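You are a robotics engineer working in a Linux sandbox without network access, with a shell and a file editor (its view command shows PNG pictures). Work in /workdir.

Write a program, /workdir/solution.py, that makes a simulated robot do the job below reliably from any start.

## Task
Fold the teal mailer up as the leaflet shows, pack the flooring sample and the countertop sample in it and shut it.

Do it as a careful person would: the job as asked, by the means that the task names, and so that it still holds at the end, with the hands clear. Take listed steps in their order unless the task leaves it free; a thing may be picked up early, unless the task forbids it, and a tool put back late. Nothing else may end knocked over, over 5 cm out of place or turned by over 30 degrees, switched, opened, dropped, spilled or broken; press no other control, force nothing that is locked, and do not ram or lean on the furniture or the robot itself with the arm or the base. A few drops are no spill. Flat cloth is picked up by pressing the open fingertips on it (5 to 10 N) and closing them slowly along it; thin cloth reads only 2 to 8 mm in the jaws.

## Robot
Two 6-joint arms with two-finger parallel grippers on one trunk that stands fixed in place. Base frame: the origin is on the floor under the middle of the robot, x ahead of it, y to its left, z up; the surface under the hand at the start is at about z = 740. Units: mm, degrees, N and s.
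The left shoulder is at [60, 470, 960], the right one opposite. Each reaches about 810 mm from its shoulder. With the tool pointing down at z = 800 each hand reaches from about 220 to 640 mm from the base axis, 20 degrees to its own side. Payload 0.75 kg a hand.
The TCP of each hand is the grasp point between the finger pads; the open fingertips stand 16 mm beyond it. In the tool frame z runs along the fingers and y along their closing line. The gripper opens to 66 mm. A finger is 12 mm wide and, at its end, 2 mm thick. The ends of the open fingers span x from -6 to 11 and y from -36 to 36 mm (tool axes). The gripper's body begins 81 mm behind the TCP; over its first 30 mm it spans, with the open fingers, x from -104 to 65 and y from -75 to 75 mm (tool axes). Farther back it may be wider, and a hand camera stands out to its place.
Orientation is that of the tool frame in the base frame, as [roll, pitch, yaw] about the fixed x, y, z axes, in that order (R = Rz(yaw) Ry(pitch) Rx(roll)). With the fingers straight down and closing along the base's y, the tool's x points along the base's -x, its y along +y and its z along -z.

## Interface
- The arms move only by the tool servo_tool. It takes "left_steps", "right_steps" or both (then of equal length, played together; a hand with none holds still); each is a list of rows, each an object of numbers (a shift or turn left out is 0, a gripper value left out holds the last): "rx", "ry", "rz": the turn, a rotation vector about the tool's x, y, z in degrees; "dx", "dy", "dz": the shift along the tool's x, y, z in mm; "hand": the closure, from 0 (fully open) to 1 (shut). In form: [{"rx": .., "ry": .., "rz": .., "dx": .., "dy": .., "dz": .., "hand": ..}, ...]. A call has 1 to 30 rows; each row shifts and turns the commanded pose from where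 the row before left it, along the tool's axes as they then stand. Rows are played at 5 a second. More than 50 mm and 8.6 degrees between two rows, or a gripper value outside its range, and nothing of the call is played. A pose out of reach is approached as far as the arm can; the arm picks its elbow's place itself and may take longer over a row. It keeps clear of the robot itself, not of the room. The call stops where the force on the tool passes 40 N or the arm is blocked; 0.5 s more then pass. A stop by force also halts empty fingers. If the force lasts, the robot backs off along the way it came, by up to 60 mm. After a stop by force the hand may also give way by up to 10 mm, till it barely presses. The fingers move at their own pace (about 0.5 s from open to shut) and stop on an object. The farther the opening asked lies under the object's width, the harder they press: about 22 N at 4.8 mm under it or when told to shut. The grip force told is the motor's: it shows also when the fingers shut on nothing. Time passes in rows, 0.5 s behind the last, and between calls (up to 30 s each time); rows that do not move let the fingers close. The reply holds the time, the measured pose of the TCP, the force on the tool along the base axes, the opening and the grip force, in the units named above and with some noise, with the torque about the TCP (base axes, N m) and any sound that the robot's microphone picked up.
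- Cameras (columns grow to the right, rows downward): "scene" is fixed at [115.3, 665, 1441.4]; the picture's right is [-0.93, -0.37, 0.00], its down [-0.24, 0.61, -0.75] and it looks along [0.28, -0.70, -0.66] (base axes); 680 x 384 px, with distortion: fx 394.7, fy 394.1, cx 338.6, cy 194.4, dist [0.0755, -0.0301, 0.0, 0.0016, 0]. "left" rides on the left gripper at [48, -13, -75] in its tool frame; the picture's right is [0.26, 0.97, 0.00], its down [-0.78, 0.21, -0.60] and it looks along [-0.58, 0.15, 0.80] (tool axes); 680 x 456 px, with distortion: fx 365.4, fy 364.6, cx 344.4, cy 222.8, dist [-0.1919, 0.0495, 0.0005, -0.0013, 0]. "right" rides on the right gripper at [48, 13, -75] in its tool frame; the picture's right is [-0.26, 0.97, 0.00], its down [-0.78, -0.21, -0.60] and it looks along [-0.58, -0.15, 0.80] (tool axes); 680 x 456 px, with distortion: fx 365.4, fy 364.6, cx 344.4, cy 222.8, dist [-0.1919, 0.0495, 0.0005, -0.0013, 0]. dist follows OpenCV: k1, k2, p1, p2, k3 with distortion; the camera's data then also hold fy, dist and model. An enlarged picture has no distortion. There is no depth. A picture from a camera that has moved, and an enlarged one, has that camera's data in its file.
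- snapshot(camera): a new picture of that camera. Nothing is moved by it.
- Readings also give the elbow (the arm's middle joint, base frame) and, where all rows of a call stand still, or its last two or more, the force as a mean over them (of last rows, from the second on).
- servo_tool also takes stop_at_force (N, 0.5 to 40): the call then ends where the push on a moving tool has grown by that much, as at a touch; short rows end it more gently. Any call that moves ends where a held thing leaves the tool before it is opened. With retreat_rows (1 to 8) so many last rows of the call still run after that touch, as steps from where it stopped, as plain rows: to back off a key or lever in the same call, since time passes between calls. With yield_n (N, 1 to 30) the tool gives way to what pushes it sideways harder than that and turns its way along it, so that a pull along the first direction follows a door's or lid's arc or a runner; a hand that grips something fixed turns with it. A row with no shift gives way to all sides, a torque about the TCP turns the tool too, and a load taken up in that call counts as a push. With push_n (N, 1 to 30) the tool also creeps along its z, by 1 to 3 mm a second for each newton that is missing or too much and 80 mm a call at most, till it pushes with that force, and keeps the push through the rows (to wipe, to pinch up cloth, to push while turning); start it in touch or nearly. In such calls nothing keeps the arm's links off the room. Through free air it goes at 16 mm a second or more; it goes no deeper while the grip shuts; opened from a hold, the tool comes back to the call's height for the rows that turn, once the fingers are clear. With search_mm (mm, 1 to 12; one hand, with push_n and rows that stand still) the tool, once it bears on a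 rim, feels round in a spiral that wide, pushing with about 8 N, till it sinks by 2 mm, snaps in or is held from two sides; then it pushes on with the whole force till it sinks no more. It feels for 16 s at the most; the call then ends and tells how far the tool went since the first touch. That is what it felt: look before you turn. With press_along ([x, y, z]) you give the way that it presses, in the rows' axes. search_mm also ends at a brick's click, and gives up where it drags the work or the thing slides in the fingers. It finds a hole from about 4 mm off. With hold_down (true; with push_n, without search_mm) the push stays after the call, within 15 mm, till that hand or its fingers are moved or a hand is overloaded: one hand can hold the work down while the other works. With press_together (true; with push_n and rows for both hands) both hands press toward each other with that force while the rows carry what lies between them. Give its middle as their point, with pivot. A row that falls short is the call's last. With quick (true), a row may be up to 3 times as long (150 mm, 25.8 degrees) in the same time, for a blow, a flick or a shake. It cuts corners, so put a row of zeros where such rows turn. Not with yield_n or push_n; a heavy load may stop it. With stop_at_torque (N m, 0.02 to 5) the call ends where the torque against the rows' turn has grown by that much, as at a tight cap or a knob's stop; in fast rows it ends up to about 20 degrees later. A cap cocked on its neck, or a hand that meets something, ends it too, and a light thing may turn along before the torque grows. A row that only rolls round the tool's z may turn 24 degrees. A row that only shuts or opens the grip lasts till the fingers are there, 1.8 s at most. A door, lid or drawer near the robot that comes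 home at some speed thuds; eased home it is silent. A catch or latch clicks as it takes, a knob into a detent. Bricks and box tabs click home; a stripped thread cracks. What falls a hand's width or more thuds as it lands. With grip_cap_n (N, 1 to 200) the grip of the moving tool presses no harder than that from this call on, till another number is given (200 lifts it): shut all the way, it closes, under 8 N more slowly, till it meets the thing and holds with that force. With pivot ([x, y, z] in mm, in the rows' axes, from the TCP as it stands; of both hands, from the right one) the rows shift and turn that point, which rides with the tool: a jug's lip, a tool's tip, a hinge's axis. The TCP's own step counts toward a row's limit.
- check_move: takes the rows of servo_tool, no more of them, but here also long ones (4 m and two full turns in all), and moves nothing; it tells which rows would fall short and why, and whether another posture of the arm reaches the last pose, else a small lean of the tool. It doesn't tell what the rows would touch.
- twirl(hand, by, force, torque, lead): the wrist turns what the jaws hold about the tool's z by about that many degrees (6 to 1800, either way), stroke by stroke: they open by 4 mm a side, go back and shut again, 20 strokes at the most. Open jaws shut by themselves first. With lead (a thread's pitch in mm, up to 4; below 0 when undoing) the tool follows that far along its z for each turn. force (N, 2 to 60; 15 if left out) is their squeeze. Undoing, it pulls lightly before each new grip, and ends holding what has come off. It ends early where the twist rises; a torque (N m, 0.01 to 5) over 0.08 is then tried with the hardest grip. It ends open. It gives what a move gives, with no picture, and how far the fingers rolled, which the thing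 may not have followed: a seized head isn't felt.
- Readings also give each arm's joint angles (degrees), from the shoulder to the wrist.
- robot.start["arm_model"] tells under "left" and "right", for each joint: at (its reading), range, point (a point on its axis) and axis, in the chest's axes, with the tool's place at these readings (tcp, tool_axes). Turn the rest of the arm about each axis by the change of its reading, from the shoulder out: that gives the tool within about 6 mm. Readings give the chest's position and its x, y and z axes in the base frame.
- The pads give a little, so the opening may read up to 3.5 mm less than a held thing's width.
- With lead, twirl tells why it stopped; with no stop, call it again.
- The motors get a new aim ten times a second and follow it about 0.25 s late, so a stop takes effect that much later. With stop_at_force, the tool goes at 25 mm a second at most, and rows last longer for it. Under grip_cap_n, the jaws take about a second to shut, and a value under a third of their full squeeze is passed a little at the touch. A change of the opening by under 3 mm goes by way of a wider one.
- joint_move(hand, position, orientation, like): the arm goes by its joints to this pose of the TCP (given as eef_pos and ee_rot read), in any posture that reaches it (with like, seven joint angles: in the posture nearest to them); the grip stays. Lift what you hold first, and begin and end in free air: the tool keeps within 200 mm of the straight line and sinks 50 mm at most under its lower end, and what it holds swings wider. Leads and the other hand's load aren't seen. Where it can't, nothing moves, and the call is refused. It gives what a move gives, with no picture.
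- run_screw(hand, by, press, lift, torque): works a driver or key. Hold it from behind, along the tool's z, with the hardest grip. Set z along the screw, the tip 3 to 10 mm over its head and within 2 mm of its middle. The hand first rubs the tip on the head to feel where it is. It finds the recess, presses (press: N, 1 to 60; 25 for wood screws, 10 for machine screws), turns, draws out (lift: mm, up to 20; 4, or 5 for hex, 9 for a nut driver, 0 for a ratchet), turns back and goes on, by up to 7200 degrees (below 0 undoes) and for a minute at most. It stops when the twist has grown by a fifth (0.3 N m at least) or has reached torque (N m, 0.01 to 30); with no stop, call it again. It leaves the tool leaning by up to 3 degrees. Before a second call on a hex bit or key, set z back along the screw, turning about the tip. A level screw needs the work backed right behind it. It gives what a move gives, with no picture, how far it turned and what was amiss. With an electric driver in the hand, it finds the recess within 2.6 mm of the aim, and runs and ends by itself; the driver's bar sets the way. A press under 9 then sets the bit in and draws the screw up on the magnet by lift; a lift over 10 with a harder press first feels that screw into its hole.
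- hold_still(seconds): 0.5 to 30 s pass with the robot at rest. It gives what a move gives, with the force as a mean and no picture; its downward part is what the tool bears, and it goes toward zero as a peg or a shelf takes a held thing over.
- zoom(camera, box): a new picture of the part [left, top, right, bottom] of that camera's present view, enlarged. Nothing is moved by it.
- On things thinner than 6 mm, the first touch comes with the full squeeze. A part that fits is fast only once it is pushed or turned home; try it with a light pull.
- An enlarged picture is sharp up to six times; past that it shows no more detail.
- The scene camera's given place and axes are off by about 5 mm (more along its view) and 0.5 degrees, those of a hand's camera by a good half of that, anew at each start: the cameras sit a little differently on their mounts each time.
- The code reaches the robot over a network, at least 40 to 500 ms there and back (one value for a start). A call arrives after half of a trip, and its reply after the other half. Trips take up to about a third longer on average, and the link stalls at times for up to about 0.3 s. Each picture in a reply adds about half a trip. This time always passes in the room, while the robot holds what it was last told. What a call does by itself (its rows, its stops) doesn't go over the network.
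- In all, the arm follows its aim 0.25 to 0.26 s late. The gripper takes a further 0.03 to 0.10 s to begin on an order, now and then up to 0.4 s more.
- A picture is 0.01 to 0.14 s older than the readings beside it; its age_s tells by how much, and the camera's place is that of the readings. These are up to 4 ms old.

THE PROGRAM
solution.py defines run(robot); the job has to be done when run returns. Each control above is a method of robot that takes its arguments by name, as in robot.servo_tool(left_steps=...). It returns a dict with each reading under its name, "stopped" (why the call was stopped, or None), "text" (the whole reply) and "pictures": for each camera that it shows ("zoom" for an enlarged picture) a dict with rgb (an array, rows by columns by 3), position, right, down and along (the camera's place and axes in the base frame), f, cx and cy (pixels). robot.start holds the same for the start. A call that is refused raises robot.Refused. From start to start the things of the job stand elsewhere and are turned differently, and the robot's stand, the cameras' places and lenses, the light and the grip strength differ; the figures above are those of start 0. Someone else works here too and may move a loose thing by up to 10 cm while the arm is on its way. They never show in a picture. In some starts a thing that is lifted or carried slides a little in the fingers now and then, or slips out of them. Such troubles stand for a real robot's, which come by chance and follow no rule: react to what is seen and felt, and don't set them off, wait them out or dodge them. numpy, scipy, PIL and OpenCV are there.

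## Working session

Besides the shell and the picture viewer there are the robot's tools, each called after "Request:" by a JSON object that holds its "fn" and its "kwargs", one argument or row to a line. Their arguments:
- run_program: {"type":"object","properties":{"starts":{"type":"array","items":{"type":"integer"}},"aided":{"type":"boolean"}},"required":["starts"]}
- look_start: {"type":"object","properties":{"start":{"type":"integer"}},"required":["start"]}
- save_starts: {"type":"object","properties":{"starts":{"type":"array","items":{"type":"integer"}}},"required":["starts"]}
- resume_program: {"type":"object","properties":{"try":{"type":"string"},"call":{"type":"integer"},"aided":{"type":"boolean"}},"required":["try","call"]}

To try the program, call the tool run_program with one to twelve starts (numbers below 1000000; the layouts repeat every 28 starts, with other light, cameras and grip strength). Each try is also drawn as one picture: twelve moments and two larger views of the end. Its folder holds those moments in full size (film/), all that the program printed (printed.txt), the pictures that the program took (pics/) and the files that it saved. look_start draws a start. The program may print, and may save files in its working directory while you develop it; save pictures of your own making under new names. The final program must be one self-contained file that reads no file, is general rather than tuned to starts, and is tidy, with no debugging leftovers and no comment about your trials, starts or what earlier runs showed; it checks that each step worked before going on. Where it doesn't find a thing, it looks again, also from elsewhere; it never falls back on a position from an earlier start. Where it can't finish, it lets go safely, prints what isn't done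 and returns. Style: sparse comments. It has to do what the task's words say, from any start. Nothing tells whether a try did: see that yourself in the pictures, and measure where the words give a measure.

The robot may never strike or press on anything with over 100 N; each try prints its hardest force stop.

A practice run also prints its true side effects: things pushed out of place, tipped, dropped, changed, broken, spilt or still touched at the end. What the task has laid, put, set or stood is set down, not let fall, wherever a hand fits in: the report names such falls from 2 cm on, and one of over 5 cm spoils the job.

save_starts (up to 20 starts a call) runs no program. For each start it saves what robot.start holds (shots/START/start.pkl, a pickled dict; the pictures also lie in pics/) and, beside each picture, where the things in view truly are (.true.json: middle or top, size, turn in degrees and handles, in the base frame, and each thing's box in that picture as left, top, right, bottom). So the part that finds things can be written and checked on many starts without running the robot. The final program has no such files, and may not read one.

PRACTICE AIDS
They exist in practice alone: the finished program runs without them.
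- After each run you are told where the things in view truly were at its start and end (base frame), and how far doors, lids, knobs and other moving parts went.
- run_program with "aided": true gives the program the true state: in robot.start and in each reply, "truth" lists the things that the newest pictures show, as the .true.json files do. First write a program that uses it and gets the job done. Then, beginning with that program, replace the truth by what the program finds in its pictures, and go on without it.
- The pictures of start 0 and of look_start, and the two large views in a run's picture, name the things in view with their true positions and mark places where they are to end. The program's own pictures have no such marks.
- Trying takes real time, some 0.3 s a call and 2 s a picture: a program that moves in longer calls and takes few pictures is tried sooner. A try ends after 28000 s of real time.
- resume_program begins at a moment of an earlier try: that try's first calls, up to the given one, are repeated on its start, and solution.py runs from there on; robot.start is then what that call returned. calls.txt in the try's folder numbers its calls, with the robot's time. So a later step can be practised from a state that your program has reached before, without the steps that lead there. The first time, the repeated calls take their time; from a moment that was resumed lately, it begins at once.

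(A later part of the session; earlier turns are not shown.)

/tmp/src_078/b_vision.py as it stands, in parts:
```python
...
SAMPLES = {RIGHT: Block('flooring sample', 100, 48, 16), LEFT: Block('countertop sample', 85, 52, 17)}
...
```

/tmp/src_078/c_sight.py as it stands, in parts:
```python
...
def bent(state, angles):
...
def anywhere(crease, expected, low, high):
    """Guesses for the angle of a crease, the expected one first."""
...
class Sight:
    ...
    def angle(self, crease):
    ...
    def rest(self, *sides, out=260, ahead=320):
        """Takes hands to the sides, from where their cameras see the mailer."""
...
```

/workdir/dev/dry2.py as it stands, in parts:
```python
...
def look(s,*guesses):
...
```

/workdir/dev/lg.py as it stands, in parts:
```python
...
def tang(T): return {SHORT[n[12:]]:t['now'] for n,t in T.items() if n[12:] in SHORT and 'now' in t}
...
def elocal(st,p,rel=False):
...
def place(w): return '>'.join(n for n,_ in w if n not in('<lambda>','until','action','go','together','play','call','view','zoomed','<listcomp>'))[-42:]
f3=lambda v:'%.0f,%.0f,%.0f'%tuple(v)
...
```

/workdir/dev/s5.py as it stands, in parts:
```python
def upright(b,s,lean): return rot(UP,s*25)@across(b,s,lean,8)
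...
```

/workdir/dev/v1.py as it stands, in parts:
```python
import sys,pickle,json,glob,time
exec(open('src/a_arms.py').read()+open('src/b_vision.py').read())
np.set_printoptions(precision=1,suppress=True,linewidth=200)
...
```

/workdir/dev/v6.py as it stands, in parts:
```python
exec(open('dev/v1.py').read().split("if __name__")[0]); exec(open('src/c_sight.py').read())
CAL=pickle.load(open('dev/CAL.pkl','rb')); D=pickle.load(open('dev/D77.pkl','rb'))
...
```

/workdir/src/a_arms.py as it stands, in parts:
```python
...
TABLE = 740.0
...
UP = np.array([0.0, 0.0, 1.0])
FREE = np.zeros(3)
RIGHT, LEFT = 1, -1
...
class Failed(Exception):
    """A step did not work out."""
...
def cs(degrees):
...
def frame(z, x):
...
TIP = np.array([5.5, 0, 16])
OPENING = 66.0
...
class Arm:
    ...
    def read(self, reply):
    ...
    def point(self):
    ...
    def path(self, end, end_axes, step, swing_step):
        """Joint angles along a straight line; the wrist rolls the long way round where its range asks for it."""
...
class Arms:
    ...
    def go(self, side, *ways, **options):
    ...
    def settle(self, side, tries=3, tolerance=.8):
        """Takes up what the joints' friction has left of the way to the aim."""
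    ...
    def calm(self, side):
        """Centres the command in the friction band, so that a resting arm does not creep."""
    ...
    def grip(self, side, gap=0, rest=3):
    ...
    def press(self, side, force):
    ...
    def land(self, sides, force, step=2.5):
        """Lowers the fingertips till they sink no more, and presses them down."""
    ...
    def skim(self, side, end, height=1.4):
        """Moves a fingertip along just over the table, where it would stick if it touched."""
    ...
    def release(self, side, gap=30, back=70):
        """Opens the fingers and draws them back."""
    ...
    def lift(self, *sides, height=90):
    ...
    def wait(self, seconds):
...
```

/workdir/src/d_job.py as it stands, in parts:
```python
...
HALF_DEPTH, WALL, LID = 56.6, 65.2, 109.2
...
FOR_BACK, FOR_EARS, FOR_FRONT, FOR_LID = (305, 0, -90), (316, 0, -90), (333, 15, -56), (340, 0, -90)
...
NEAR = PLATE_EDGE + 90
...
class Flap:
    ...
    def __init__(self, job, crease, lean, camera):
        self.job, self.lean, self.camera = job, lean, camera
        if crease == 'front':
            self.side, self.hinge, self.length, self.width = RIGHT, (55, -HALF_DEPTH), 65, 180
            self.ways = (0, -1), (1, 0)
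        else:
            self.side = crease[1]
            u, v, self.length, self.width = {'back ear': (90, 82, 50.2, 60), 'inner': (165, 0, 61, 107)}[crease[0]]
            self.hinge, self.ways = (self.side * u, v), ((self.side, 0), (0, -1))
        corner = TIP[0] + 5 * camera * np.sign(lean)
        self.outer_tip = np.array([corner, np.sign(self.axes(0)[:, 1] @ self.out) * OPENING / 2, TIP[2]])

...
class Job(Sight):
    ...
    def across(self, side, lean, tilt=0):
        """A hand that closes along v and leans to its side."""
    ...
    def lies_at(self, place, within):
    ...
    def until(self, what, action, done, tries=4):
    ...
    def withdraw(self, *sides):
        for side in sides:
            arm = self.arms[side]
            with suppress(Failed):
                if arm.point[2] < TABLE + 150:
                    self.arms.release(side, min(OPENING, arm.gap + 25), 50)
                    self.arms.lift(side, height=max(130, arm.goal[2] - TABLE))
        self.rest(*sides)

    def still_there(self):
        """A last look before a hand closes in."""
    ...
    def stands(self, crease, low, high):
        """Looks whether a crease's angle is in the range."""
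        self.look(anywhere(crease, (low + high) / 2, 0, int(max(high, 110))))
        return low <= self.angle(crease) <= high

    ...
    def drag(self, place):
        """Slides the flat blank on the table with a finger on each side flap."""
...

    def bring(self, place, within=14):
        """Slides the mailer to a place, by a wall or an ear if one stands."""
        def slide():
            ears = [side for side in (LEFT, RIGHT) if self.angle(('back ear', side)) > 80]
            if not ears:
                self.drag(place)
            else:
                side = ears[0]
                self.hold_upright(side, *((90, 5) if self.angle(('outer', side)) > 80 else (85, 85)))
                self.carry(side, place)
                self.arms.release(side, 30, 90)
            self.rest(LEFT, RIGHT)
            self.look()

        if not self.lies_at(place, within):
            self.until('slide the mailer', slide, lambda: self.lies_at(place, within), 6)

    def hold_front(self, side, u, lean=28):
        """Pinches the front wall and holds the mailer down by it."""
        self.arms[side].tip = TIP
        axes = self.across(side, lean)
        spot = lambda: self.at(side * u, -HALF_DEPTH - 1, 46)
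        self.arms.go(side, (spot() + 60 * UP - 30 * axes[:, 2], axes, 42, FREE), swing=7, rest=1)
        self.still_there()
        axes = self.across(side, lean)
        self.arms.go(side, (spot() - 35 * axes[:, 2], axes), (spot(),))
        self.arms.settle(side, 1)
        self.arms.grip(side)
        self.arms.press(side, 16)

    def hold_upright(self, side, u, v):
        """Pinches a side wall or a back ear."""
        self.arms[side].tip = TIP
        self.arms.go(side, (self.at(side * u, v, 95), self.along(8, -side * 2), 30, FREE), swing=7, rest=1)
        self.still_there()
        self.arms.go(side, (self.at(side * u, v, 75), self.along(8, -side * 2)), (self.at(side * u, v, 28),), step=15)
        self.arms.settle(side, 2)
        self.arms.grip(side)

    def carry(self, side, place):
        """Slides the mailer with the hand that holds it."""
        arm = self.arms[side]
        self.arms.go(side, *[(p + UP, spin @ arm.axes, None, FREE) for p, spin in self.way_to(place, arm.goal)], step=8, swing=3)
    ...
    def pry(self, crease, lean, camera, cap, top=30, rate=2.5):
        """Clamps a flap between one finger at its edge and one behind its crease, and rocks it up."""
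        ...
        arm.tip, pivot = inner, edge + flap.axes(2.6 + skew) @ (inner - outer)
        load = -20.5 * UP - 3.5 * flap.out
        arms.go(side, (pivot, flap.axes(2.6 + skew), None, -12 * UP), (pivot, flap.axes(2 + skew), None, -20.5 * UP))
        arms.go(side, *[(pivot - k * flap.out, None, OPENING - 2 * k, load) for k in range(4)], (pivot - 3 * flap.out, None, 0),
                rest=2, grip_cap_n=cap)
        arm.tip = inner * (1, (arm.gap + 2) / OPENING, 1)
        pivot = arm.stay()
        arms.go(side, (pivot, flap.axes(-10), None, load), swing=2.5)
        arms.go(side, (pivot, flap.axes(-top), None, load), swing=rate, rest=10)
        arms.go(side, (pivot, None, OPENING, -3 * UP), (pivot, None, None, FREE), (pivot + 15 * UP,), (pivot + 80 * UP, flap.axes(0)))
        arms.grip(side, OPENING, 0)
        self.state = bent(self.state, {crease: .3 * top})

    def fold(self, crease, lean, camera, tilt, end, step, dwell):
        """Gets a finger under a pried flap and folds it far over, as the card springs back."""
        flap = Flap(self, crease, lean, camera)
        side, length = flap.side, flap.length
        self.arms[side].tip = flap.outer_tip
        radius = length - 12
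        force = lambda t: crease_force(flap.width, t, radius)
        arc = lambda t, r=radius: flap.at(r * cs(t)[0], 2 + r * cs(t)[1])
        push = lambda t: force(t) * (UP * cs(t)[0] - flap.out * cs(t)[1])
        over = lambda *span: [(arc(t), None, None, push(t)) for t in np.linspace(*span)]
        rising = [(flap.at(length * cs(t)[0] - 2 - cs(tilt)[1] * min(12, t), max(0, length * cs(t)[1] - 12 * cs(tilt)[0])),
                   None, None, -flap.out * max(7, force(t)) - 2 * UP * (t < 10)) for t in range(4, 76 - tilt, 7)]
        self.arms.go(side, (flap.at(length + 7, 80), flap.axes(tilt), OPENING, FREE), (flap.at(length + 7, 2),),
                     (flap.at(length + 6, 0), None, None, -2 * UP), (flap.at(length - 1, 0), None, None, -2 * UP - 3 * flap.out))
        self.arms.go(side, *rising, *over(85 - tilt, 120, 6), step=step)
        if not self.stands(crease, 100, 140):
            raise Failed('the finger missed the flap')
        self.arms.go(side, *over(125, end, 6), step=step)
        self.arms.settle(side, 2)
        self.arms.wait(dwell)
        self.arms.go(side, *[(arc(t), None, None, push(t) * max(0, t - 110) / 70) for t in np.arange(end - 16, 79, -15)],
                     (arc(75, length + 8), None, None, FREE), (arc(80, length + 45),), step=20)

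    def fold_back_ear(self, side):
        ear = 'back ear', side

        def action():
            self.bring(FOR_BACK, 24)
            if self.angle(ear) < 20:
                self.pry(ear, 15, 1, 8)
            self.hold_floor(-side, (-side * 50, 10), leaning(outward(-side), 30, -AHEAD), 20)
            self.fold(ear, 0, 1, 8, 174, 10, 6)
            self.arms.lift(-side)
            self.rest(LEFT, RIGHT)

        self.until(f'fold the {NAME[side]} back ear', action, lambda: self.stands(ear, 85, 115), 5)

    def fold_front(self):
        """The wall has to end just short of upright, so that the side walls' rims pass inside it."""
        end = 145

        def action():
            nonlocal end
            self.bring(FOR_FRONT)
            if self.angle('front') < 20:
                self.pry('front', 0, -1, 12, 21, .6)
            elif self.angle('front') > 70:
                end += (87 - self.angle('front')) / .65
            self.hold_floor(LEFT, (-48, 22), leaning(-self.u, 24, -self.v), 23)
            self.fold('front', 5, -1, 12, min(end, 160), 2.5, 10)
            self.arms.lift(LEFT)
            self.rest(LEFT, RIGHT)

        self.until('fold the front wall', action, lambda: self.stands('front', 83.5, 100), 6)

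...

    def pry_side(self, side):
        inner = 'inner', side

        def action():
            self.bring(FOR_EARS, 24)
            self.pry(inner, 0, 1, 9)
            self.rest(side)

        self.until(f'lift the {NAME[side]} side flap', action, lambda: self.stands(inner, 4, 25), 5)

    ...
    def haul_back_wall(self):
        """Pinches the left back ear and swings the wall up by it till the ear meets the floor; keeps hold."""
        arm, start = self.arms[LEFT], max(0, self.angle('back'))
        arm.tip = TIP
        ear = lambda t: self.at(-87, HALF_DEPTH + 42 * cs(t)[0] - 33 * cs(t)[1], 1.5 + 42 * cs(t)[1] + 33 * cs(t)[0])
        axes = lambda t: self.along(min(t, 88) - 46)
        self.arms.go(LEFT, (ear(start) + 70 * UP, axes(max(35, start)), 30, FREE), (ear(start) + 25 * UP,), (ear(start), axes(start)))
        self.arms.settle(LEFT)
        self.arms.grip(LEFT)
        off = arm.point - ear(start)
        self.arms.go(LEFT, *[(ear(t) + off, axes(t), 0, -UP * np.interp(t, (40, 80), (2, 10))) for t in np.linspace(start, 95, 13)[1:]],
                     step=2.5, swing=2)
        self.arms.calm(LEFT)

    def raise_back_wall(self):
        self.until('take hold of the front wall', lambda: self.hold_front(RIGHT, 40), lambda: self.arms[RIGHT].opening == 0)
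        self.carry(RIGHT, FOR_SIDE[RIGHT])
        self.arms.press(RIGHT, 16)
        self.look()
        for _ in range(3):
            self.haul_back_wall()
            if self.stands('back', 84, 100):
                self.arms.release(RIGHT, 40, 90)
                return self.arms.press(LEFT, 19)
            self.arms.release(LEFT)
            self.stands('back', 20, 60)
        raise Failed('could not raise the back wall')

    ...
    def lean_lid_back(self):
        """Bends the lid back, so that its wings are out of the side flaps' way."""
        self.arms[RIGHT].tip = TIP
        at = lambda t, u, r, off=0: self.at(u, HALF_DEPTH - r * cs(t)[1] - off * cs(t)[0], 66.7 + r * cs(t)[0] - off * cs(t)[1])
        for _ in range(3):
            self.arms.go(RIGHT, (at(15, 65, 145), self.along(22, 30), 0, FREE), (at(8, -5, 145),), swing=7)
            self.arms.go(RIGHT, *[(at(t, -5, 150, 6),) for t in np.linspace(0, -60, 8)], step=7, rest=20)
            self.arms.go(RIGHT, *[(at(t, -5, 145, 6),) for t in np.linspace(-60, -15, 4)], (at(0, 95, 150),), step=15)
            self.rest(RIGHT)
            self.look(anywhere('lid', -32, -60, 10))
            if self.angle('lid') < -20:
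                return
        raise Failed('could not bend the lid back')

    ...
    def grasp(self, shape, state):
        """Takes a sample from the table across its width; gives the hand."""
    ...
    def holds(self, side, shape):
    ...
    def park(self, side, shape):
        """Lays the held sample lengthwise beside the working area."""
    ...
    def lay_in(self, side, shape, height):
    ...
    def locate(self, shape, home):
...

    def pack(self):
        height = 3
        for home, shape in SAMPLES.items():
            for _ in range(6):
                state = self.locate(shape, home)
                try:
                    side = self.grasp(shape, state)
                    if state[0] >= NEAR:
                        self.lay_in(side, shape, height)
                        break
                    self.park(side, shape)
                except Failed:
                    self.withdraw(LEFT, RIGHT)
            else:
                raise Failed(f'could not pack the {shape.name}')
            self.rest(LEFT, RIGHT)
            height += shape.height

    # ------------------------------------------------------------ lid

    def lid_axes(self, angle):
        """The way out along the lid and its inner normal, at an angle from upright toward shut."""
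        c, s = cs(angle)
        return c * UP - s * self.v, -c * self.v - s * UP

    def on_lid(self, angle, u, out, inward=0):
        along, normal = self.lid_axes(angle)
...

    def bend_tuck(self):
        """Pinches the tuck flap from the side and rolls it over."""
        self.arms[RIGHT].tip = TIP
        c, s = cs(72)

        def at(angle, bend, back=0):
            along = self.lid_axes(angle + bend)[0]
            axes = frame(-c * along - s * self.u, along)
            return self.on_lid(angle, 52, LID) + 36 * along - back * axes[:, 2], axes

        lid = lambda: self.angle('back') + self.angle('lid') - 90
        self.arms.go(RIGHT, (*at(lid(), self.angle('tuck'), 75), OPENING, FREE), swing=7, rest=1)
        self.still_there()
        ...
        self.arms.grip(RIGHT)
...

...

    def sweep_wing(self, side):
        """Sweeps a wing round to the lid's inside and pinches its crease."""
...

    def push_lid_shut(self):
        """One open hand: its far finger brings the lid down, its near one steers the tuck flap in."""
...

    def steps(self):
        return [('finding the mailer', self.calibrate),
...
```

```bash
cd /workdir; cat > dev/w3.py <<'E'
import sys,glob,numpy as np
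sys.path.insert(0,'dev'); from lg import *
# pry summary: after leveling, clamp, -10, top, off
for d in sorted(glob.glob('runs/'+sys.argv[1])):
    d=d[5:]; seq=[]; R=read(d)
    for l,T in R:
        if l[0]!='move': continue
        w=[n for n,_ in l[8]]
        if 'pry' in w and w[w.index('pry')+1]=='go' and sys.argv[2] in w: seq.append((l,T))
        elif 'pry' in w and 'grip' in w and seq:
            h=seq[-1][0][4][0]; k={'fold_front':'front'}.get(sys.argv[2]) or ({'fold_back_ear':'back ear','pry_side':'inner'}[sys.argv[2]],h)
            print(d[4:],l[1],'LR'[h>0],' | '.join('%.0f g%.1f z%.1f F%s'%(tang(T).get(k,0),m[5][h][3],m[5][h][0][2]-740,f3(elocal(m[6],m[5][h][4],1))) for m,T in seq[-4:-1]),'-> %.0f'%tang(seq[-1][1]).get(k,0)); seq=[]
E
python3 dev/w3.py '079*' fold_front; python3 dev/w3.py '079*' fold_back_ear | awk '{print $1,$2,$3,$4,$5,$9,$10,$14,$15,$19}' | column -c 200;  python3 dev/w3.py '079*' pry_side | awk '{print $1,$2,$3,$4,$5,$9,$10,$14,$15,$19}' | column -c 200; python3 dev/w3.py '078*' fold_front
```

```text
start10 358 R 0 g64.6 z2.0 F5,-13,23 | 12 g64.8 z2.4 F4,-16,22 | 0 g0.0 z-9.4 F0,-1,10 -> 0
start10 427 R 0 g64.9 z2.2 F3,-13,22 | 12 g64.5 z2.3 F5,-16,22 | 0 g0.0 z-9.1 F-1,-1,8 -> 0
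start10 501 R 3 g64.8 z2.3 F3,-12,22 | 15 g64.9 z2.2 F5,-14,24 | 26 g64.3 z2.5 F4,-14,24 -> 9
start2 251 R 0 g64.9 z2.6 F3,-14,25 | 12 g64.5 z2.7 F3,-11,21 | 24 g63.9 z2.8 F4,-15,24 -> 7
start2 302 R 7 g64.8 z2.5 F2,-12,22 | 18 g64.5 z2.7 F3,-12,21 | 30 g63.9 z2.6 F3,-11,23 -> 12
start22 300 R 0 g64.6 z2.1 F3,-12,22 | 12 g64.2 z2.3 F3,-10,19 | 0 g0.0 z-9.7 F0,3,9 -> 0
start22 374 R 0 g64.7 z2.0 F3,-13,21 | 12 g64.3 z2.0 F5,-14,20 | 0 g0.0 z-9.7 F0,-1,8 -> 0
start22 440 R 0 g64.7 z2.1 F4,-12,23 | 12 g64.3 z2.1 F6,-16,23 | 0 g0.0 z-9.6 F3,-6,10 -> 0
start22 515 R 1 g65.4 z2.2 F4,-12,22 | 12 g64.9 z2.3 F4,-13,20 | 24 g64.3 z2.1 F6,-16,22 -> 7
start25 294 R 0 g64.1 z2.8 F3,-12,26 | 12 g63.6 z2.7 F3,-10,21 | 23 g62.7 z2.5 F2,-11,23 -> 7
start25 346 R 7 g64.4 z2.4 F4,-13,23 | 18 g64.3 z2.6 F3,-13,20 | 29 g63.7 z2.5 F2,-14,22 -> 12
start4 235 R 0 g64.1 z2.1 F4,-14,26 | 12 g63.7 z2.3 F4,-12,22 | 22 g62.4 z2.0 F5,-15,23 -> 6
start17 229 R 0 g60.7 z2.3 F3,-11,22 | 12 g60.3 z3.0 F6,-12,22 | 0 g0.0 z-8.5 F1,-2,10 -> 0
start17 280 R 1 g61.1 z2.6 F3,-12,23 | 12 g61.1 z2.9 F4,-13,21 | 23 g60.9 z3.4 F4,-14,24 -> 6
start22 311 R 0 g64.2 z2.3 F4,-13,22 | 12 g63.7 z2.3 F6,-14,22 | 23 g63.4 z2.3 F4,-14,22 -> 7
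start25 204 R 0 g63.8 z2.5 F3,-11,21 | 12 g63.4 z2.7 F5,-12,20 | 23 g63.0 z2.7 F5,-16,23 -> 7
start4 231 R 0 g64.2 z2.1 F4,-13,22 | 12 g63.9 z2.2 F5,-14,22 | 23 g63.2 z2.2 F5,-15,23 -> 6bash: column: command not found
bash: column: command not found
```

```bash
cd /workdir; python3 dev/lg.py '079_start4' m 244 252 both | cut -c1-190;  python3 dev/lg.py '079_start4' m 296 303 both | cut -c1-190; python3 dev/lg.py '079_start2' m 260 262 both | cut -c1-190; python3 dev/lg.py '079_start2' m 311 323 both | cut -c1-190; python3 dev/lg.py '079_start25' m 303 304 both | cut -c1-190;  python3 dev/lg.py '079_start22' m 524 584 both | grep "front>fold" | cut -c1-190; python3 dev/lg.py '079_start10' m 292 300 both | cut -c1-190
```

```text
== 079_start4
244 _front>hold_floor>calm R(53,-59,79 e-2,-2,-3 F-2,6,-2 g66.0) L(-50,22,3 e1,0,-0 F8,0,15 g0.1) M341,12,741/-56/0 f=6 Rbe=103 Lbe=92  
245 fold_front>fold R(54,-126,1 e-1,-6,1 F6,-22,19 g66.0) L(-50,22,3 e1,0,-0 F10,1,14 g0.1) M341,12,741/-56/0   
246 fold_front>fold R(57,-86,39 e2,-55,-9 F5,-14,3 g66.0) L(-52,26,3 e-1,4,-0 F4,3,18 g0.1) M347,16,741/-52/0 f=49  
247 fold_front>fold R(54,-26,45 e-1,4,-3 F3,-13,4 g66.0) L(-52,26,3 e-1,4,-0 F4,2,16 g0.1) M347,17,741/-52/0 f=114  
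251 fold_front>fold R(53,-17,32 e-2,-3,-1 F-2,9,5 g65.9) L(-50,21,6 e2,4,3 F2,-1,0 g0.1) M348,18,741/-51/0 f=142 Rfe=-12 Lfe=-12 stopped in row 15 (left hand): the force on the tool passed i
252 d_front>fold>halt>sync R(53,-17,32 e0,-1,1 F2,-8,2 g66.0) L(-50,21,6 e1,4,3 F2,-1,1 g0.1) M348,18,741/-51/0 f=140 Rfe=-11 Lfe=-11  
== 079_start4
298 fold_front>fold R(57,-6,25 e2,3,-0 F3,-12,14 g66.0) L(-51,21,3 e-1,1,-1 F4,-1,16 g0.2) M336,11,741/-56/0 f=155 Rfe=-56 Rbe=103 Lfe=-56 Lbe=92  
299 fold_front>fold>settle R(57,-5,23 e2,4,-2 F-3,12,3 g65.2) L(-51,21,3 e-1,1,-1 F2,0,16 g0.2) M336,11,741/-56/0 f=157 Rfe=-67 Lfe=-67  
300 fold_front>fold>settle R(56,-9,24 e1,-0,-1 F-2,10,2 g65.4) L(-51,21,3 e-1,1,-1 F3,1,15 g0.2) M336,11,741/-56/0 f=155 Rfe=-61 Lfe=-61  
301 fold_front>fold>wait R(56,-11,26 e1,-2,0 F-1,6,3 g65.9) L(-51,21,3 e-2,1,-1 F2,0,14 g0.2) M336,11,741/-56/0 f=152 Rfe=-54 Lfe=-54  
302 fold_front>fold R(54,-75,109 e-1,0,-1 F2,-0,-6 g65.9) L(-51,21,3 e-2,1,-1 F4,1,16 g0.2) M336,12,741/-56/0 f=90 Rfe=-32 Lfe=-32  
303 fold_front>lift R(54,-75,110 e-1,0,-0 F1,-0,-5 g65.9) L(-48,21,90 e1,0,0 F-1,-1,-4 g0.2) M336,12,741/-56/0   
== 079_start2
260 _front>hold_floor>calm R(58,-58,79 e2,-0,-3 F-2,5,-3 g65.9) L(-50,24,3 e0,-0,-0 F9,1,15 g0.0) M344,14,741/-55/0 f=7 Rbe=102 Lbe=92  
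261 fold_front>fold R(55,-130,0 e0,-9,0 F8,-27,26 g66.0) L(-51,24,3 e-0,0,-0 F7,-0,14 g0.0) M344,14,741/-55/0   
262 fold_front>fold R(55,-127,1 e-0,-97,-47 F-2,4,2 g65.8) L(-51,24,4 e-0,-0,-0 F-5,1,6 g0.0) M344,14,741/-55/0  stopped in row 2 (right hand): the force on the tool passed its limit at 40 N
== 079_start2
311 _front>hold_floor>calm R(54,-59,82 e-0,-1,-1 F-3,6,-4 g65.6) L(-50,24,3 e-0,0,-0 F5,-0,18 g0.0) M346,25,741/-55/0 f=12 Rbe=102 Lbe=92  
312 fold_front>fold R(54,-122,0 e-1,-1,0 F3,-12,10 g66.2) L(-51,24,3 e-0,0,-0 F6,1,16 g0.0) M346,25,741/-55/0   
313 fold_front>fold R(56,-82,43 e1,-52,-5 F4,-13,2 g66.2) L(-51,26,3 e-1,2,-0 F3,2,17 g0.0) M349,26,741/-53/0 f=59  
314 fold_front>fold R(54,-24,48 e-1,6,-0 F2,-12,4 g65.9) L(-51,26,3 e-1,2,-0 F4,3,16 g0.0) M349,27,741/-53/0 f=123  
318 fold_front>fold R(52,-12,31 e-3,1,-1 F3,-18,14 g66.1) L(-51,23,3 e-1,2,-0 F2,1,15 g0.0) M349,27,741/-53/0 f=147 Rfe=-27 Lfe=-27  
319 fold_front>fold>settle R(52,-13,32 e-3,1,-1 F-6,5,5 g66.1) L(-51,23,3 e-1,2,-0 F4,2,17 g0.0) M349,27,741/-53/0   
320 fold_front>fold>settle R(53,-14,33 e-2,-1,1 F-4,-3,3 g65.8) L(-51,23,3 e-1,2,-0 F2,2,16 g0.0) M349,27,741/-53/0 f=146  
321 fold_front>fold>wait R(55,-14,35 e0,-1,2 F-3,-3,2 g66.0) L(-51,23,3 e-1,2,-0 F3,2,15 g0.0) M350,27,741/-53/0 f=144 Rfe=-22 Lfe=-22  
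322 fold_front>fold R(54,-75,111 e-1,1,1 F0,-0,-4 g65.7) L(-51,23,3 e-1,2,-0 F2,2,17 g0.0) M350,27,741/-53/0 f=84 Rfe=-11 Lfe=-11  
323 fold_front>lift R(53,-74,112 e-2,1,2 F-0,-0,-4 g65.7) L(-51,22,91 e-1,1,1 F-1,1,-4 g0.0) M349,27,742/-53/0   
== 079_start25
303 _front>hold_floor>calm R(55,-56,81 e0,-1,-2 F-2,5,-2 g65.9) L(-48,21,3 e0,0,-0 F3,0,18 g0.0) M338,7,741/-55/0 f=7 Rbe=102 Lbe=91  
304 fold_front>fold R(56,-129,1 e1,-8,1 F-0,3,7 g65.9) L(-48,21,3 e0,0,-0 F-3,-1,4 g0.0) M338,7,741/-55/0  stopped in row 8 (right hand): the force on the tool passed its limit at 40 N (the 
525 fold_front>fold R(50,-120,1 e-5,0,1 F4,-9,2 g65.8) L(-58,19,4 e-5,-1,-0 F11,2,12 g0.0) M346,19,741/-55/0   
526 fold_front>fold R(54,-82,45 e-1,-52,-3 F5,-15,2 g65.8) L(-60,21,4 e-7,1,-0 F4,4,13 g0.0) M351,22,741/-52/0 f=55  
527 fold_front>fold R(52,-23,47 e-3,7,-1 F3,-14,3 g65.8) L(-60,21,4 e-7,1,-0 F4,3,12 g0.0) M351,23,741/-51/0 f=117  
531 fold_front>fold R(53,-11,32 e-2,2,-1 F3,-15,12 g65.8) L(-56,19,4 e-7,2,-0 F4,3,11 g0.0) M352,23,741/-51/0 f=145 Rfe=-22 Lfe=-22  
532 fold_front>fold>settle R(54,-9,31 e-1,4,-1 F-4,7,4 g65.8) L(-57,19,4 e-7,2,-0 F3,2,11 g0.0) M352,23,741/-51/0 Rfe=-28 Lfe=-28  
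533 fold_front>fold>settle R(54,-13,33 e-1,0,1 F-5,10,2 g65.8) L(-57,19,4 e-8,2,-0 F3,3,12 g0.0) M352,23,741/-51/0 f=143 Rfe=-21 Lfe=-21  
534 fold_front>fold>wait R(56,-16,34 e1,-2,2 F-0,-3,0 g65.8) L(-57,19,4 e-8,2,-0 F2,3,13 g0.0) M352,23,741/-50/0 f=140 Rfe=-14 Lfe=-14  
535 fold_front>fold R(53,-73,112 e-2,2,1 F1,-2,-5 g65.8) L(-57,19,4 e-8,2,-0 F2,3,14 g0.0) M352,23,741/-50/0 f=82 Rfe=-10 Lfe=-10  
568 fold_front>fold R(50,-125,3 e-5,-5,3 F1,2,4 g65.8) L(-52,20,4 e-2,-0,-0 F6,0,12 g0.2) M337,7,741/-55/0 f=64  
569 fold_front>fold R(50,-119,0 e-5,1,0 F3,-8,3 g65.8) L(-52,20,4 e-2,-0,-0 F6,1,13 g0.2) M337,7,741/-55/0 f=65  
570 fold_front>fold R(52,-77,47 e-3,-46,-1 F3,-9,1 g65.8) L(-52,19,4 e-3,-0,-0 F5,1,11 g0.2) M337,7,741/-55/0 f=68  
571 fold_front>fold R(54,-23,46 e-1,7,-2 F3,-12,2 g65.8) L(-53,19,4 e-3,-0,-0 F4,2,12 g0.2) M337,7,741/-55/0 f=127  
575 fold_front>fold R(54,-6,28 e-1,4,1 F4,-15,15 g65.8) L(-55,21,4 e-4,1,-0 F2,-0,16 g0.2) M338,8,741/-55/0 f=151 Rfe=-42 Lfe=-42  
576 fold_front>fold>settle R(54,-5,27 e-1,4,0 F-4,9,4 g65.7) L(-55,21,4 e-4,0,-0 F2,1,14 g0.2) M338,8,741/-55/0 f=153 Rfe=-53 Lfe=-53  
577 fold_front>fold>settle R(54,-9,28 e-1,1,1 F-5,8,2 g65.6) L(-55,21,4 e-4,0,-0 F3,1,14 g0.2) M338,8,741/-55/0 f=150 Rfe=-46 Lfe=-46  
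578 fold_front>fold>wait R(54,-11,29 e-1,-1,2 F-2,3,2 g66.1) L(-55,21,4 e-4,0,-0 F3,2,13 g0.2) M338,8,741/-55/0 f=148 Rfe=-39 Lfe=-39  
579 fold_front>fold R(51,-72,113 e-4,3,3 F1,-1,-4 g66.2) L(-55,21,4 e-4,0,-0 F3,1,14 g0.2) M338,8,741/-55/0 f=88 Rfe=-25 Lfe=-25  
== 079_start10
292 ld_floor>press_on>land R(47,9,3 e-1,0,-0 F-2,4,24 g0.1) L(-77,79,78 e-2,-2,-4 F5,3,-2 g66.0) M310,-2,741/-89/0 Rbe=103 Lbe=16  
293 ck_ear>hold_floor>calm R(47,9,3 e-1,0,-0 F-1,4,14 g0.1) L(-77,79,79 e-3,-2,-4 F4,3,-4 g66.0) M310,-2,741/-89/0   
294 fold_back_ear>fold R(47,9,3 e-0,0,-0 F-3,4,14 g0.1) L(-146,80,0 e-7,-2,0 F-19,-11,16 g66.0) M310,-2,741/-89/0   
295 fold_back_ear>fold R(47,9,3 e-0,0,-0 F-2,2,14 g0.1) L(-69,78,30 e2,-4,-5 F-10,-7,3 g66.0) M310,-3,741/-90/0 Lbe=128  
299 fold_back_ear>fold R(50,7,3 e1,1,-0 F0,2,16 g0.1) L(-56,79,7 e-4,-3,1 F-19,-14,23 g66.0) M311,-3,741/-90/0 Lbe=172  
300 d_back_ear>fold>settle R(47,9,8 e-2,2,4 F-1,1,2 g0.1) L(-51,84,8 e1,2,2 F7,6,4 g66.0) M314,-5,742/-92/0  stopped in row 1 (right hand): the force on the tool passed its limit at 40 N (th
```

```bash
cd /workdir; python3 dev/w3.py '079*' fold_back_ear | awk '{printf "%s%s %s/%s/%s %s->%s; ",$1,$3,$4,$9,$14,$15,$19}' | sed 's/start//g'; echo; python3 dev/w3.py '079*' pry_side | awk '{printf "%s%s %s/%s/%s %s->%s; ",$1,$3,$4,$9,$14,$15,$19}' | sed 's/start//g'; echo; python3 - <<'E'
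import sys; sys.path.insert(0,'dev'); from lg import *
for l,T in read('079_start4'):
    if l[0]=='move' and l[1]==251: print(l[9])
for l,T in read('079_start22'):
    if l[0]=='move' and 64<l[1]<100:
        s=T['countertop sample']; a=l[5][-1]; print(l[1],place(l[8])[-24:],f3(a[0]),f3(a[0]-a[1]),f3(a[4]),'g%.1f'%a[3],s['centre'],s['yaw'],s.get('tilt'),l[9] or '',l[10] or '')
E
python3 dev/lg.py '079_start22' m 102 150 both | grep -v "rest\|land" | cut -c1-190
```

```text
0R 0/14/38 g60.7->16; 0L 0/14/40 g61.1->17; 1R 0/15/40 g61.5->17; 1L 0/14/39 g61.4->16; 10R 0/14/39 g60.2->16; 10L 0/15/39 g60.1->16; 17R 0/15/40 g61.0->17; 17L 0/14/39 g60.8->16; 2R 0/15/40 g61.3->17; 2L 0/14/39 g60.9->16; 22R 0/14/39 g60.1->16; 22L 1/15/40 g60.1->17; 25R 0/14/39 g60.1->16; 25L 0/15/40 g61.6->17; 4R 0/15/40 g60.6->17; 4L 0/15/40 g61.4->17; 
10R 1/10/29 g64.2->10; 10L 0/11/28 g63.3->9; 2R 1/11/31 g62.2->11; 2L 0/10/28 g63.8->9; 22R 1/12/31 g62.8->11; 22L 0/12/30 g61.2->10; 25R 0/11/30 g63.4->10; 25L 1/11/30 g62.9->10; 4R 0/10/29 g64.3->10; 4L 0/11/29 g63.7->10; 
stopped in row 15 (left hand): the force on the tool passed its limit at 40 N (the readings are from after the stop); the commanded pose is now the measured one
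65 make_room>grasp 363,255,770 -2,1,-3 2,-1,4 g66.0 [365.0, 251.0, 748.0] 93.0 0  
66 make_room>grasp>settle 363,254,771 -1,-1,-2 6,-6,-4 g66.0 [365.0, 251.0, 748.0] 93.0 0  
67 make_room>grasp>settle 366,256,774 2,1,1 -1,0,-6 g66.0 [365.0, 251.0, 748.0] 93.0 0  
68 make_room>grasp 366,256,747 1,1,-1 2,-1,3 g66.0 [365.0, 251.0, 748.0] 93.0 0  
69 make_room>grasp>grip 366,256,746 1,2,-2 -2,0,5 g51.0 [366.0, 251.0, 748.0] 93.0 0  
70 make_room>park 361,294,765 1,-12,-3 -4,3,0 g0.0 [366.0, 276.0, 748.0] 131.0 0 stopped in row 16 (left hand): the held thing left the tool; the commanded pose is now the measured one 
71 make_room>park>sync 361,297,768 1,-9,-0 6,-5,-4 g0.0 [366.0, 276.0, 748.0] 131.0 0  
72 make_room>park 361,306,768 1,0,0 3,-3,-5 g0.0 [366.0, 276.0, 748.0] 131.0 0  
73 make_room>park>set_down 361,306,757 1,0,3 -3,0,18 g0.0 [367.0, 275.0, 748.0] 131.0 0  
74 ke_room>withdraw>release 361,306,801 1,0,-3 -1,1,-5 g24.9 [366.0, 277.0, 748.0] 131.0 0  
75 make_room>withdraw>lift 361,307,870 1,1,0 0,1,-5 g24.9 [366.0, 277.0, 748.0] 131.0 0  
76 make_room>withdraw>rest 320,260,910 0,0,0 -0,0,-5 g66.0 [366.0, 277.0, 748.0] 131.0 0  
77 _room>locate>find_sample 360,328,980 0,-2,-0 -8,3,-2 g66.0 [366.0, 277.0, 748.0] 131.0 0  
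80 _room>locate>find_sample 350,280,922 -1,-2,2 7,-4,1 g66.0 [366.0, 277.0, 748.0] 131.0 0  
82 make_room>grasp 342,309,848 1,-2,-0 1,-3,3 g66.0 [366.0, 277.0, 748.0] 131.0 0  
84 make_room>grasp 362,281,774 -4,1,1 2,-0,3 g66.0 [366.0, 277.0, 748.0] 131.0 0  
85 make_room>grasp>settle 366,281,771 -0,0,-2 -6,4,1 g66.0 [366.0, 277.0, 748.0] 131.0 0  
86 make_room>grasp>settle 367,280,773 1,-0,0 -1,0,-5 g66.0 [366.0, 277.0, 748.0] 131.0 0  
87 make_room>grasp 368,280,747 2,-0,-1 -0,-0,3 g66.0 [366.0, 277.0, 748.0] 131.0 0  
88 make_room>grasp>grip 366,281,746 0,0,-2 3,-1,7 g50.7 [366.0, 278.0, 748.0] 131.0 0  
89 make_room>park 370,305,769 -0,-1,1 6,-4,-6 g50.7 [369.0, 301.0, 771.0] -180.0 0  
90 oom>park>set_down>settle 369,306,768 -1,0,-0 1,-1,2 g50.7 [368.0, 303.0, 770.0] -180.0 0  
91 oom>park>set_down>settle 370,307,768 -0,1,0 -6,2,2 g50.7 [369.0, 303.0, 770.0] -180.0 0  
92 make_room>park>set_down 371,307,754 1,1,-0 -2,1,2 g50.7 [370.0, 303.0, 756.0] 180.0 1  
93 _room>park>set_down>land 372,307,751 2,1,-0 0,-0,3 g50.7 [371.0, 303.0, 754.0] 180.0 1  
94 _room>park>set_down>land 372,306,749 2,0,0 2,-2,3 g50.7 [371.0, 303.0, 752.0] 180.0 1  
95 _room>park>set_down>land 372,306,747 2,0,0 1,-2,5 g50.7 [371.0, 303.0, 749.0] 180.0 1  
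96 _room>park>set_down>land 372,306,746 2,0,2 1,-0,7 g50.7 [371.0, 303.0, 749.0] 180.0 0  
97 _room>park>set_down>land 372,306,746 0,-0,-0 -1,-2,9 g50.7 [371.0, 303.0, 748.0] 180.0 0  
98 om>park>set_down>release 375,308,847 3,1,1 -2,0,-5 g59.0 [371.0, 303.0, 748.0] 180.0 0  
99 make_room>rest 320,260,911 0,0,1 2,1,-5 g64.9 [371.0, 303.0, 748.0] 180.0 0  
== 079_start22
102 t209 M387,-100,741/-127/0  -> [2 right back ear]
103 ng>slide>drag>press_on R(128,39,82 e3,-1,-8 F-2,0,5 g0.1) L(-123,-36,90 e2,-1,-0 F-2,-13,-2 g0.3) M387,-100,741/-127/0   
107 ng>slide>drag>press_on R(128,39,2 e3,-1,-6 F2,-0,16 g0.1) L(-123,-37,5 e2,-2,-3 F0,3,3 g0.3) M388,-100,742/-127/0   
111 k_ear>bring>slide>drag R(101,28,4 e60,48,2 F-4,1,-1 g0.1) L(-129,-78,10 e-27,170,6 F-2,-11,1 g0.3) M377,-68,742/-120/0  stopped in row 7 (right hand): the force on the tool passed its li
112 g>slide>drag>halt>sync R(102,28,4 e1,-0,-0 F3,-2,1 g0.1) L(-129,-77,10 e-28,171,7 F-2,-10,2 g0.3) M377,-68,742/-120/0   
113 g>slide>drag>halt>sync R(102,28,4 e1,-0,-0 F3,-1,-0 g0.1) L(-129,-78,10 e-0,-0,0 F-1,-3,-0 g0.3) M377,-68,742/-120/0   
   113 !! an arm was stopped: stopped in row 7 (right hand): the force on the tool passed its limit  fold_back_ear>bring>slide>drag>halt>sync
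114 bring>withdraw>release R(101,28,4 e0,0,0 F3,-1,-0 g0.1) L(-138,-85,56 e1,1,-2 F1,9,-4 g25.1) M377,-68,742/-120/0   
115 ar>bring>withdraw>lift R(101,29,4 e-0,0,0 F2,-1,-1 g0.1) L(-140,-84,131 e-1,2,1 F-1,-1,-4 g25.1) M377,-68,742/-120/0   
116 bring>withdraw>release R(111,37,52 e0,1,0 F-7,1,-4 g24.7) L(-140,-83,133 e-1,3,3 F-0,-1,-4 g25.1) M377,-73,742/-119/0   
117 ar>bring>withdraw>lift R(111,38,128 e-0,2,-2 F1,0,-5 g24.7) L(-140,-82,133 e-1,3,3 F1,-0,-4 g25.1) M377,-73,742/-119/0   
122 ng>slide>drag>press_on R(125,41,86 e0,1,-4 F-2,-1,3 g0.1) L(-196,-2,88 e-1,-2,-2 F-2,-12,0 g0.0) M377,-73,742/-119/0   
126 ng>slide>drag>press_on R(127,40,6 e2,0,-2 F-1,1,4 g0.1) L(-196,-2,5 e-1,-2,-3 F0,3,3 g0.0) M377,-73,742/-119/0   
130 k_ear>bring>slide>drag R(53,-4,2 e-5,-2,-0 F4,-1,12 g0.1) L(-194,-221,1 e-1,-3,-1 F1,9,-1 g0.0) M330,-8,742/-98/0   
131 >bring>slide>drag>lift R(116,38,92 e-2,-1,2 F1,-2,-5 g0.1) L(-205,-20,90 e2,2,0 F-1,1,-6 g0.0) M330,-9,742/-98/0   
136 ng>slide>drag>press_on R(124,40,89 e-1,0,-1 F7,-4,1 g0.0) L(-124,40,90 e1,0,0 F-5,-6,1 g0.0) M330,-9,742/-98/0   
140 ng>slide>drag>press_on R(124,39,6 e-1,-1,-2 F-2,3,3 g0.0) L(-124,39,9 e1,-1,1 F1,1,4 g0.0) M330,-9,742/-98/0   
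145 k_ear>bring>slide>drag R(114,32,2 e-1,-0,0 F8,-4,16 g0.0) L(-133,-7,4 e-2,1,1 F3,10,4 g0.0) M310,-1,742/-91/0   
146 >bring>slide>drag>lift R(124,36,92 e1,-3,2 F2,-2,-5 g0.0) L(-126,32,91 e-0,-2,1 F-2,-1,-4 g0.0) M310,-1,742/-91/0   
```

```bash
cd /workdir; cat > dev/ed.py <<'E'
def sub(f,old,new,count=1):
    s=open(f).read(); assert s.count(old)>=1,(f,old); assert count!=1 or s.count(old)==1,('many',old); open(f,'w').write(s.replace(old,new))
def between(f,a,b,new):
    s=open(f).read(); i=s.index(a); j=s.index(b,i); open(f,'w').write(s[:i]+new+s[j:])
A='src/a_arms.py'; B='src/b_vision.py'; C='src/c_sight.py'; D='src/d_job.py'
E
python3 - <<'E'
exec(open('dev/ed.py').read())
between(D,'    def bring(','    def hold_front','''    def bring(self, place, within=14):
        """Slides the mailer to a place, by a wall or an ear if one stands."""
        def slide():
            ears = [side for side in (LEFT, RIGHT) if self.angle(('back ear', side)) > 80]
            if ears:
                if self.angle('back') > 70:
                    self.hold_front(ears[0], 10, 20)
                else:
                    self.hold_upright(ears[0], 85, 85)
                self.carry(ears[0], place)
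                self.arms.release(ears[0], 30, 90)
            else:
                self.drag(place)
            self.rest(LEFT, RIGHT)
            self.look()

        if not self.lies_at(place, within):
            self.until('slide the mailer', slide, lambda: self.lies_at(place, within), 6)

''')
sub(D,'''        arms.go(side, (pivot, flap.axes(-top), None, load), swing=rate, rest=10)
''','''        arms.go(side, (pivot, flap.axes(-top), None, load), swing=rate, rest=10)
        if arm.gap < 30:
            raise Failed('the flap slipped off the finger')
''')
sub(D,'''        for side in sides:
            arm = self.arms[side]
            with suppress(Failed):
                if arm.point[2] < TABLE + 150:
''','''        for side in sides:
            arm = self.arms[side]
            with suppress(Failed):
                if arm.point[2] < TABLE + 150:
''')
between(D,"        rising = [(flap.at(length * cs","        self.arms.wait(dwell)",'''        rising = [(flap.at(length * cs(t)[0] - 2 - cs(tilt)[1] * min(12, t), max(2, length * cs(t)[1] - 12 * cs(tilt)[0])),
                   None, None, -flap.out * max(7, force(t))) for t in range(4, 76 - tilt, 7)]
        self.arms.go(side, (flap.at(length + 8, 80), flap.axes(tilt), OPENING, FREE), (flap.at(length + 8, 5),))
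        self.arms.skim(side, flap.at(length - 1, 0))
        self.arms.go(side, *rising, *over(85 - tilt, 120, 6), step=step)
        # The blank turns a little about the finger that holds it.
        self.state = bent(self.state, {crease: 120})
        self.look()
        self.arms.go(side, *over(125, end, 6), step=step)
''')
sub(D,"self.fold(ear, 0, 1, 8, 174, 10, 6)","self.fold(ear, 0, 1, 8, 168, 10, 7)")
sub(D,"        end = 145\n","        end = 146\n")
sub(D,"self.pry('front', 0, -1, 12, 21, .6)","self.pry('front', 0, -1, 12, 19, .6)")
sub(D,"end += (87 - self.angle('front')) / .65","end += (88.5 - self.angle('front')) / .65")
sub(D,"self.fold('front', 5, -1, 12,","self.fold('front', 10, -1, 12,")
sub(D,"self.stands('front', 83.5, 100), 6)","self.stands('front', 86, 100), 10)")
sub(D,"anywhere(crease, (low + high) / 2, 0, int(max(high, 110)))","anywhere(crease, (low + high) / 2, 0, 110)")
sub(D,"ear = lambda t: self.at(-87, HALF_DEPTH + 42 * cs(t)[0] - 33 * cs(t)[1], 1.5 + 42 * cs(t)[1] + 33 * cs(t)[0])",
      "ear = lambda t: self.at(-87, HALF_DEPTH + 39 * (cs(t)[0] - cs(t)[1]), 1.5 + 39 * (cs(t)[0] + cs(t)[1]))")
sub(D,"return self.arms.press(LEFT, 19)","return self.arms.press(LEFT, 21)")
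sub(D,'''        for _ in range(3):
            self.arms.go(RIGHT, (at(15, 65, 145)''','''        place = self.state[[0, 1, 5]]
        for _ in range(3):
            self.arms.go(RIGHT, (at(15, 65, 145)''')
sub(D,'''            if self.angle('lid') < -20:
''','''            if not self.lies_at(place, 20):
                self.hold_front(RIGHT, 40)
                self.carry(RIGHT, place)
                self.arms.release(RIGHT, 40, 90)
                self.rest(RIGHT)
                self.look()
            if self.angle('lid') < -22:
''')
sub(D,'''        self.arms.settle(side, 2)
        self.arms.go(side, (spot + 14 * UP,), step=8)
        self.holds(side, shape)
        self.arms.land([side], 2)
''','''        self.arms.settle(side, 2)
        self.holds(side, shape)
        self.arms.go(side, (spot + 14 * UP,), step=8)
        self.arms.land([side], 2)
        self.holds(side, shape)
''')
between(D,'    def pack(self)','    # ------------------------------------------------------------ lid','''    def filling(self, side):
        """Feels how high the mailer is filled."""
        self.look()
        self.arms.go(side, (self.at(0, 3, 130), self.across(side, 0), 0), (self.at(0, 3, 50),), step=20)
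        self.arms.land([side], 2, 3.7)
        height = self.arms[side].point[2] - TABLE
        self.arms.lift(side, height=130)
        self.rest(side)
        return height

    def pack(self):
        height = 3
        for home, shape in SAMPLES.items():
            for _ in range(6):
                self.bring(FOR_LID, 20)
                state = self.locate(shape, home)
                try:
                    side = self.grasp(shape, state)
                    if state[0] >= NEAR:
                        self.lay_in(side, shape, height)
                        break
                    self.park(side, shape)
                except Failed:
                    self.withdraw(LEFT, RIGHT)
                    if self.filling(home) > height + shape.height / 2:
                        break
            else:
                raise Failed(f'could not pack the {shape.name}')
            self.rest(LEFT, RIGHT)
            height += shape.height

''')
between(D,'    def bend_tuck','    def sweep_wing','''    def bend_tuck(self, end):
        """Pinches the tuck flap from the side and rolls it over, with the lid about upright."""
        self.arms[RIGHT].tip = TIP
        c, s = cs(72)

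        def at(angle, bend, back=0):
            along = self.lid_axes(angle + bend)[0]
            axes = frame(-c * along - s * self.u, along)
            return self.on_lid(angle, 52, LID) + 36 * along - back * axes[:, 2], axes

        lid = lambda: self.angle('back') + self.angle('lid') - 90
        self.arms.go(RIGHT, (*at(lid(), self.angle('tuck'), 75), OPENING, FREE), swing=7, rest=1)
        self.still_there()
        self.arms.go(RIGHT, at(lid(), self.angle('tuck')))
        self.arms.grip(RIGHT)
        self.arms.go(RIGHT, *map(at, np.linspace(lid(), -5, 9), np.linspace(self.angle('tuck'), end, 9)), step=6, swing=4)
        self.arms.wait(6)
        sprung = .6 * end
        self.arms.go(RIGHT, *[at(-5, t) for t in np.linspace(end, sprung, 4)], (*at(-5, sprung), 30), at(-5, sprung),
                     at(-5, sprung, 75), step=15)
        self.state = bent(self.state, {'lid': -8})

    def look_at_lid(self, lid, tuck):
        self.look(anywhere('lid', lid, -50, 90), anywhere('tuck', tuck, 0, 90))

    def fold_tuck(self):
        def action():
            self.bring(FOR_LID, 20)
            self.hold_front(LEFT, 10, 20)
            self.bend_tuck(112)
            self.arms.release(LEFT)
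            self.rest(LEFT, RIGHT)

        def done():
            self.look_at_lid(-8, 62)
            return self.angle('tuck') > 48

        self.until('fold the tuck flap', action, done)

''')
sub(D,'''        def action():
            self.hold_front(-side, 10, 20)
''','''        def action():
            self.bring(FOR_LID, 20)
            self.hold_front(-side, 10, 20)
''')
between(D,'    def push_lid_shut','    def steps(self)','''    def hold_rim(self):
        """Holds the mailer down by the top of its left wall, clear of the lid."""
        arm = self.arms[LEFT]
        arm.tip = TIP
        self.arms.go(LEFT, (self.at(-130, -5, 110), self.along(0, -50), 0, FREE), swing=7, rest=1)
        self.still_there()
        self.arms.go(LEFT, (self.at(-89.5, -5, 76), self.along(0, -50)), step=15)
        self.arms.settle(LEFT)
        self.arms.land([LEFT], 18, 2)
        self.arms.calm(LEFT)
        if arm.point[2] < TABLE + 62:
            raise Failed('the finger missed the wall')

    def push_lid_shut(self):
        """One open hand: its far finger brings the lid down, its near one steers the tuck flap in."""
        self.arms[RIGHT].tip = TIP
        hinge = HALF_DEPTH + WALL * cs(self.angle('back'))[0]

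        def at(v, z, gap=OPENING, lean=22):
            return self.at(-12, v + gap / 2, z), self.across(LEFT, -lean), gap

        arc = lambda t, r=125: at(hinge - r * cs(t)[1], 66.5 + r * cs(t)[0])
        self.arms.go(RIGHT, (*at(20, 230, lean=30), FREE), at(70, 222, lean=30), arc(-10, 140), arc(-10, 130))
        self.arms.go(RIGHT, *map(arc, (0, 10, 20, 30, 40, 50, 55)), step=5)
        self.arms.settle(RIGHT, 2)
        self.arms.go(RIGHT, *[(*at(*way), -2 * UP) for way in ((-41, 120), (-40, 105, 64), (-38, 92, 62), (-38, 84, 62), (-41, 80))],
                     step=2.5)
        self.arms.go(RIGHT, at(-62, 90), at(-85, 90), (*at(-85, 72), -3 * UP), step=4)
        self.arms.land([RIGHT], 6, 2)
        self.arms.wait(8)

    def shut(self):
        def action():
            if self.angle('lid') < 20:
                self.bring(FOR_LID, 20)
            self.hold_rim()
            if self.angle('lid') >= 20:
                self.bend_tuck(95)
                self.rest(RIGHT)
                self.look_at_lid(-8, 52)
            self.push_lid_shut()
            self.arms.lift(RIGHT, LEFT, height=140)
            self.rest(LEFT, RIGHT)

        def done():
            self.look_at_lid(97, 82)
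            return self.angle('back') + self.angle('lid') > 174

        self.until('shut the lid', action, done)

''')
E
python3 dev/mk.py; python3 dev/dry2.py 4
```

```text
finding the mailer ..25 75s 
making room ..29 15s 
   Failed: the flap slipped off the finger [('until', 902), ('action', 1088), ('pry', 1054), ('init', 1617)]
right back ear ..64 53s rreach=21@withdraw:916 rlim2=11@pry:1052
   Failed: the flap slipped off the finger [('until', 902), ('action', 1088), ('pry', 1054), ('init', 1617)]
left back ear ..89 36s lreach=24@withdraw:916 llim2=11@pry:1052
   Failed: the flap slipped off the finger [('until', 902), ('action', 1104), ('pry', 1054), ('init', 1617)]
front wall ..120 57s 
right front ear ..137 55s rplate=11@sweep_front_ear:1128 lplate=10@hold_front:996
left front ear ..148 38s rplate=10@hold_front:996 lplate=11@sweep_front_ear:1128
   Failed: the flap slipped off the finger [('until', 902), ('action', 1151), ('pry', 1054), ('init', 1617)]
prying the right side flap ..173 36s 
   Failed: the flap slipped off the finger [('until', 902), ('action', 1151), ('pry', 1054), ('init', 1617)]
prying the left side flap ..198 36s 
back wall ..214 39s rplate=10@hold_front:996 lplate=3@raise_back_wall:1181 llim2=11@haul_back_wall:1166
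leaning the lid back ..219 23s rreach=20@lean_lid_back:1201 lplate=5@lean_lid_back:1200
right side wall ..239 79s lplate=12@ease_back_wall:1189 hands=14@roll_side:1246
left side wall ..269 105s lplate=14@hold_upright:1001 hands=15@roll_side:1246
packing the samples ..312 77s 
tuck flap ..327 50s 
right wing ..339 41s 
left wing ..351 41s 
   Failed: the finger missed the wall [('until', 902), ('action', 1526), ('hold_rim', 1502), ('init', 1617)]
shutting the lid ..371 26s 
real 17 t 882
```

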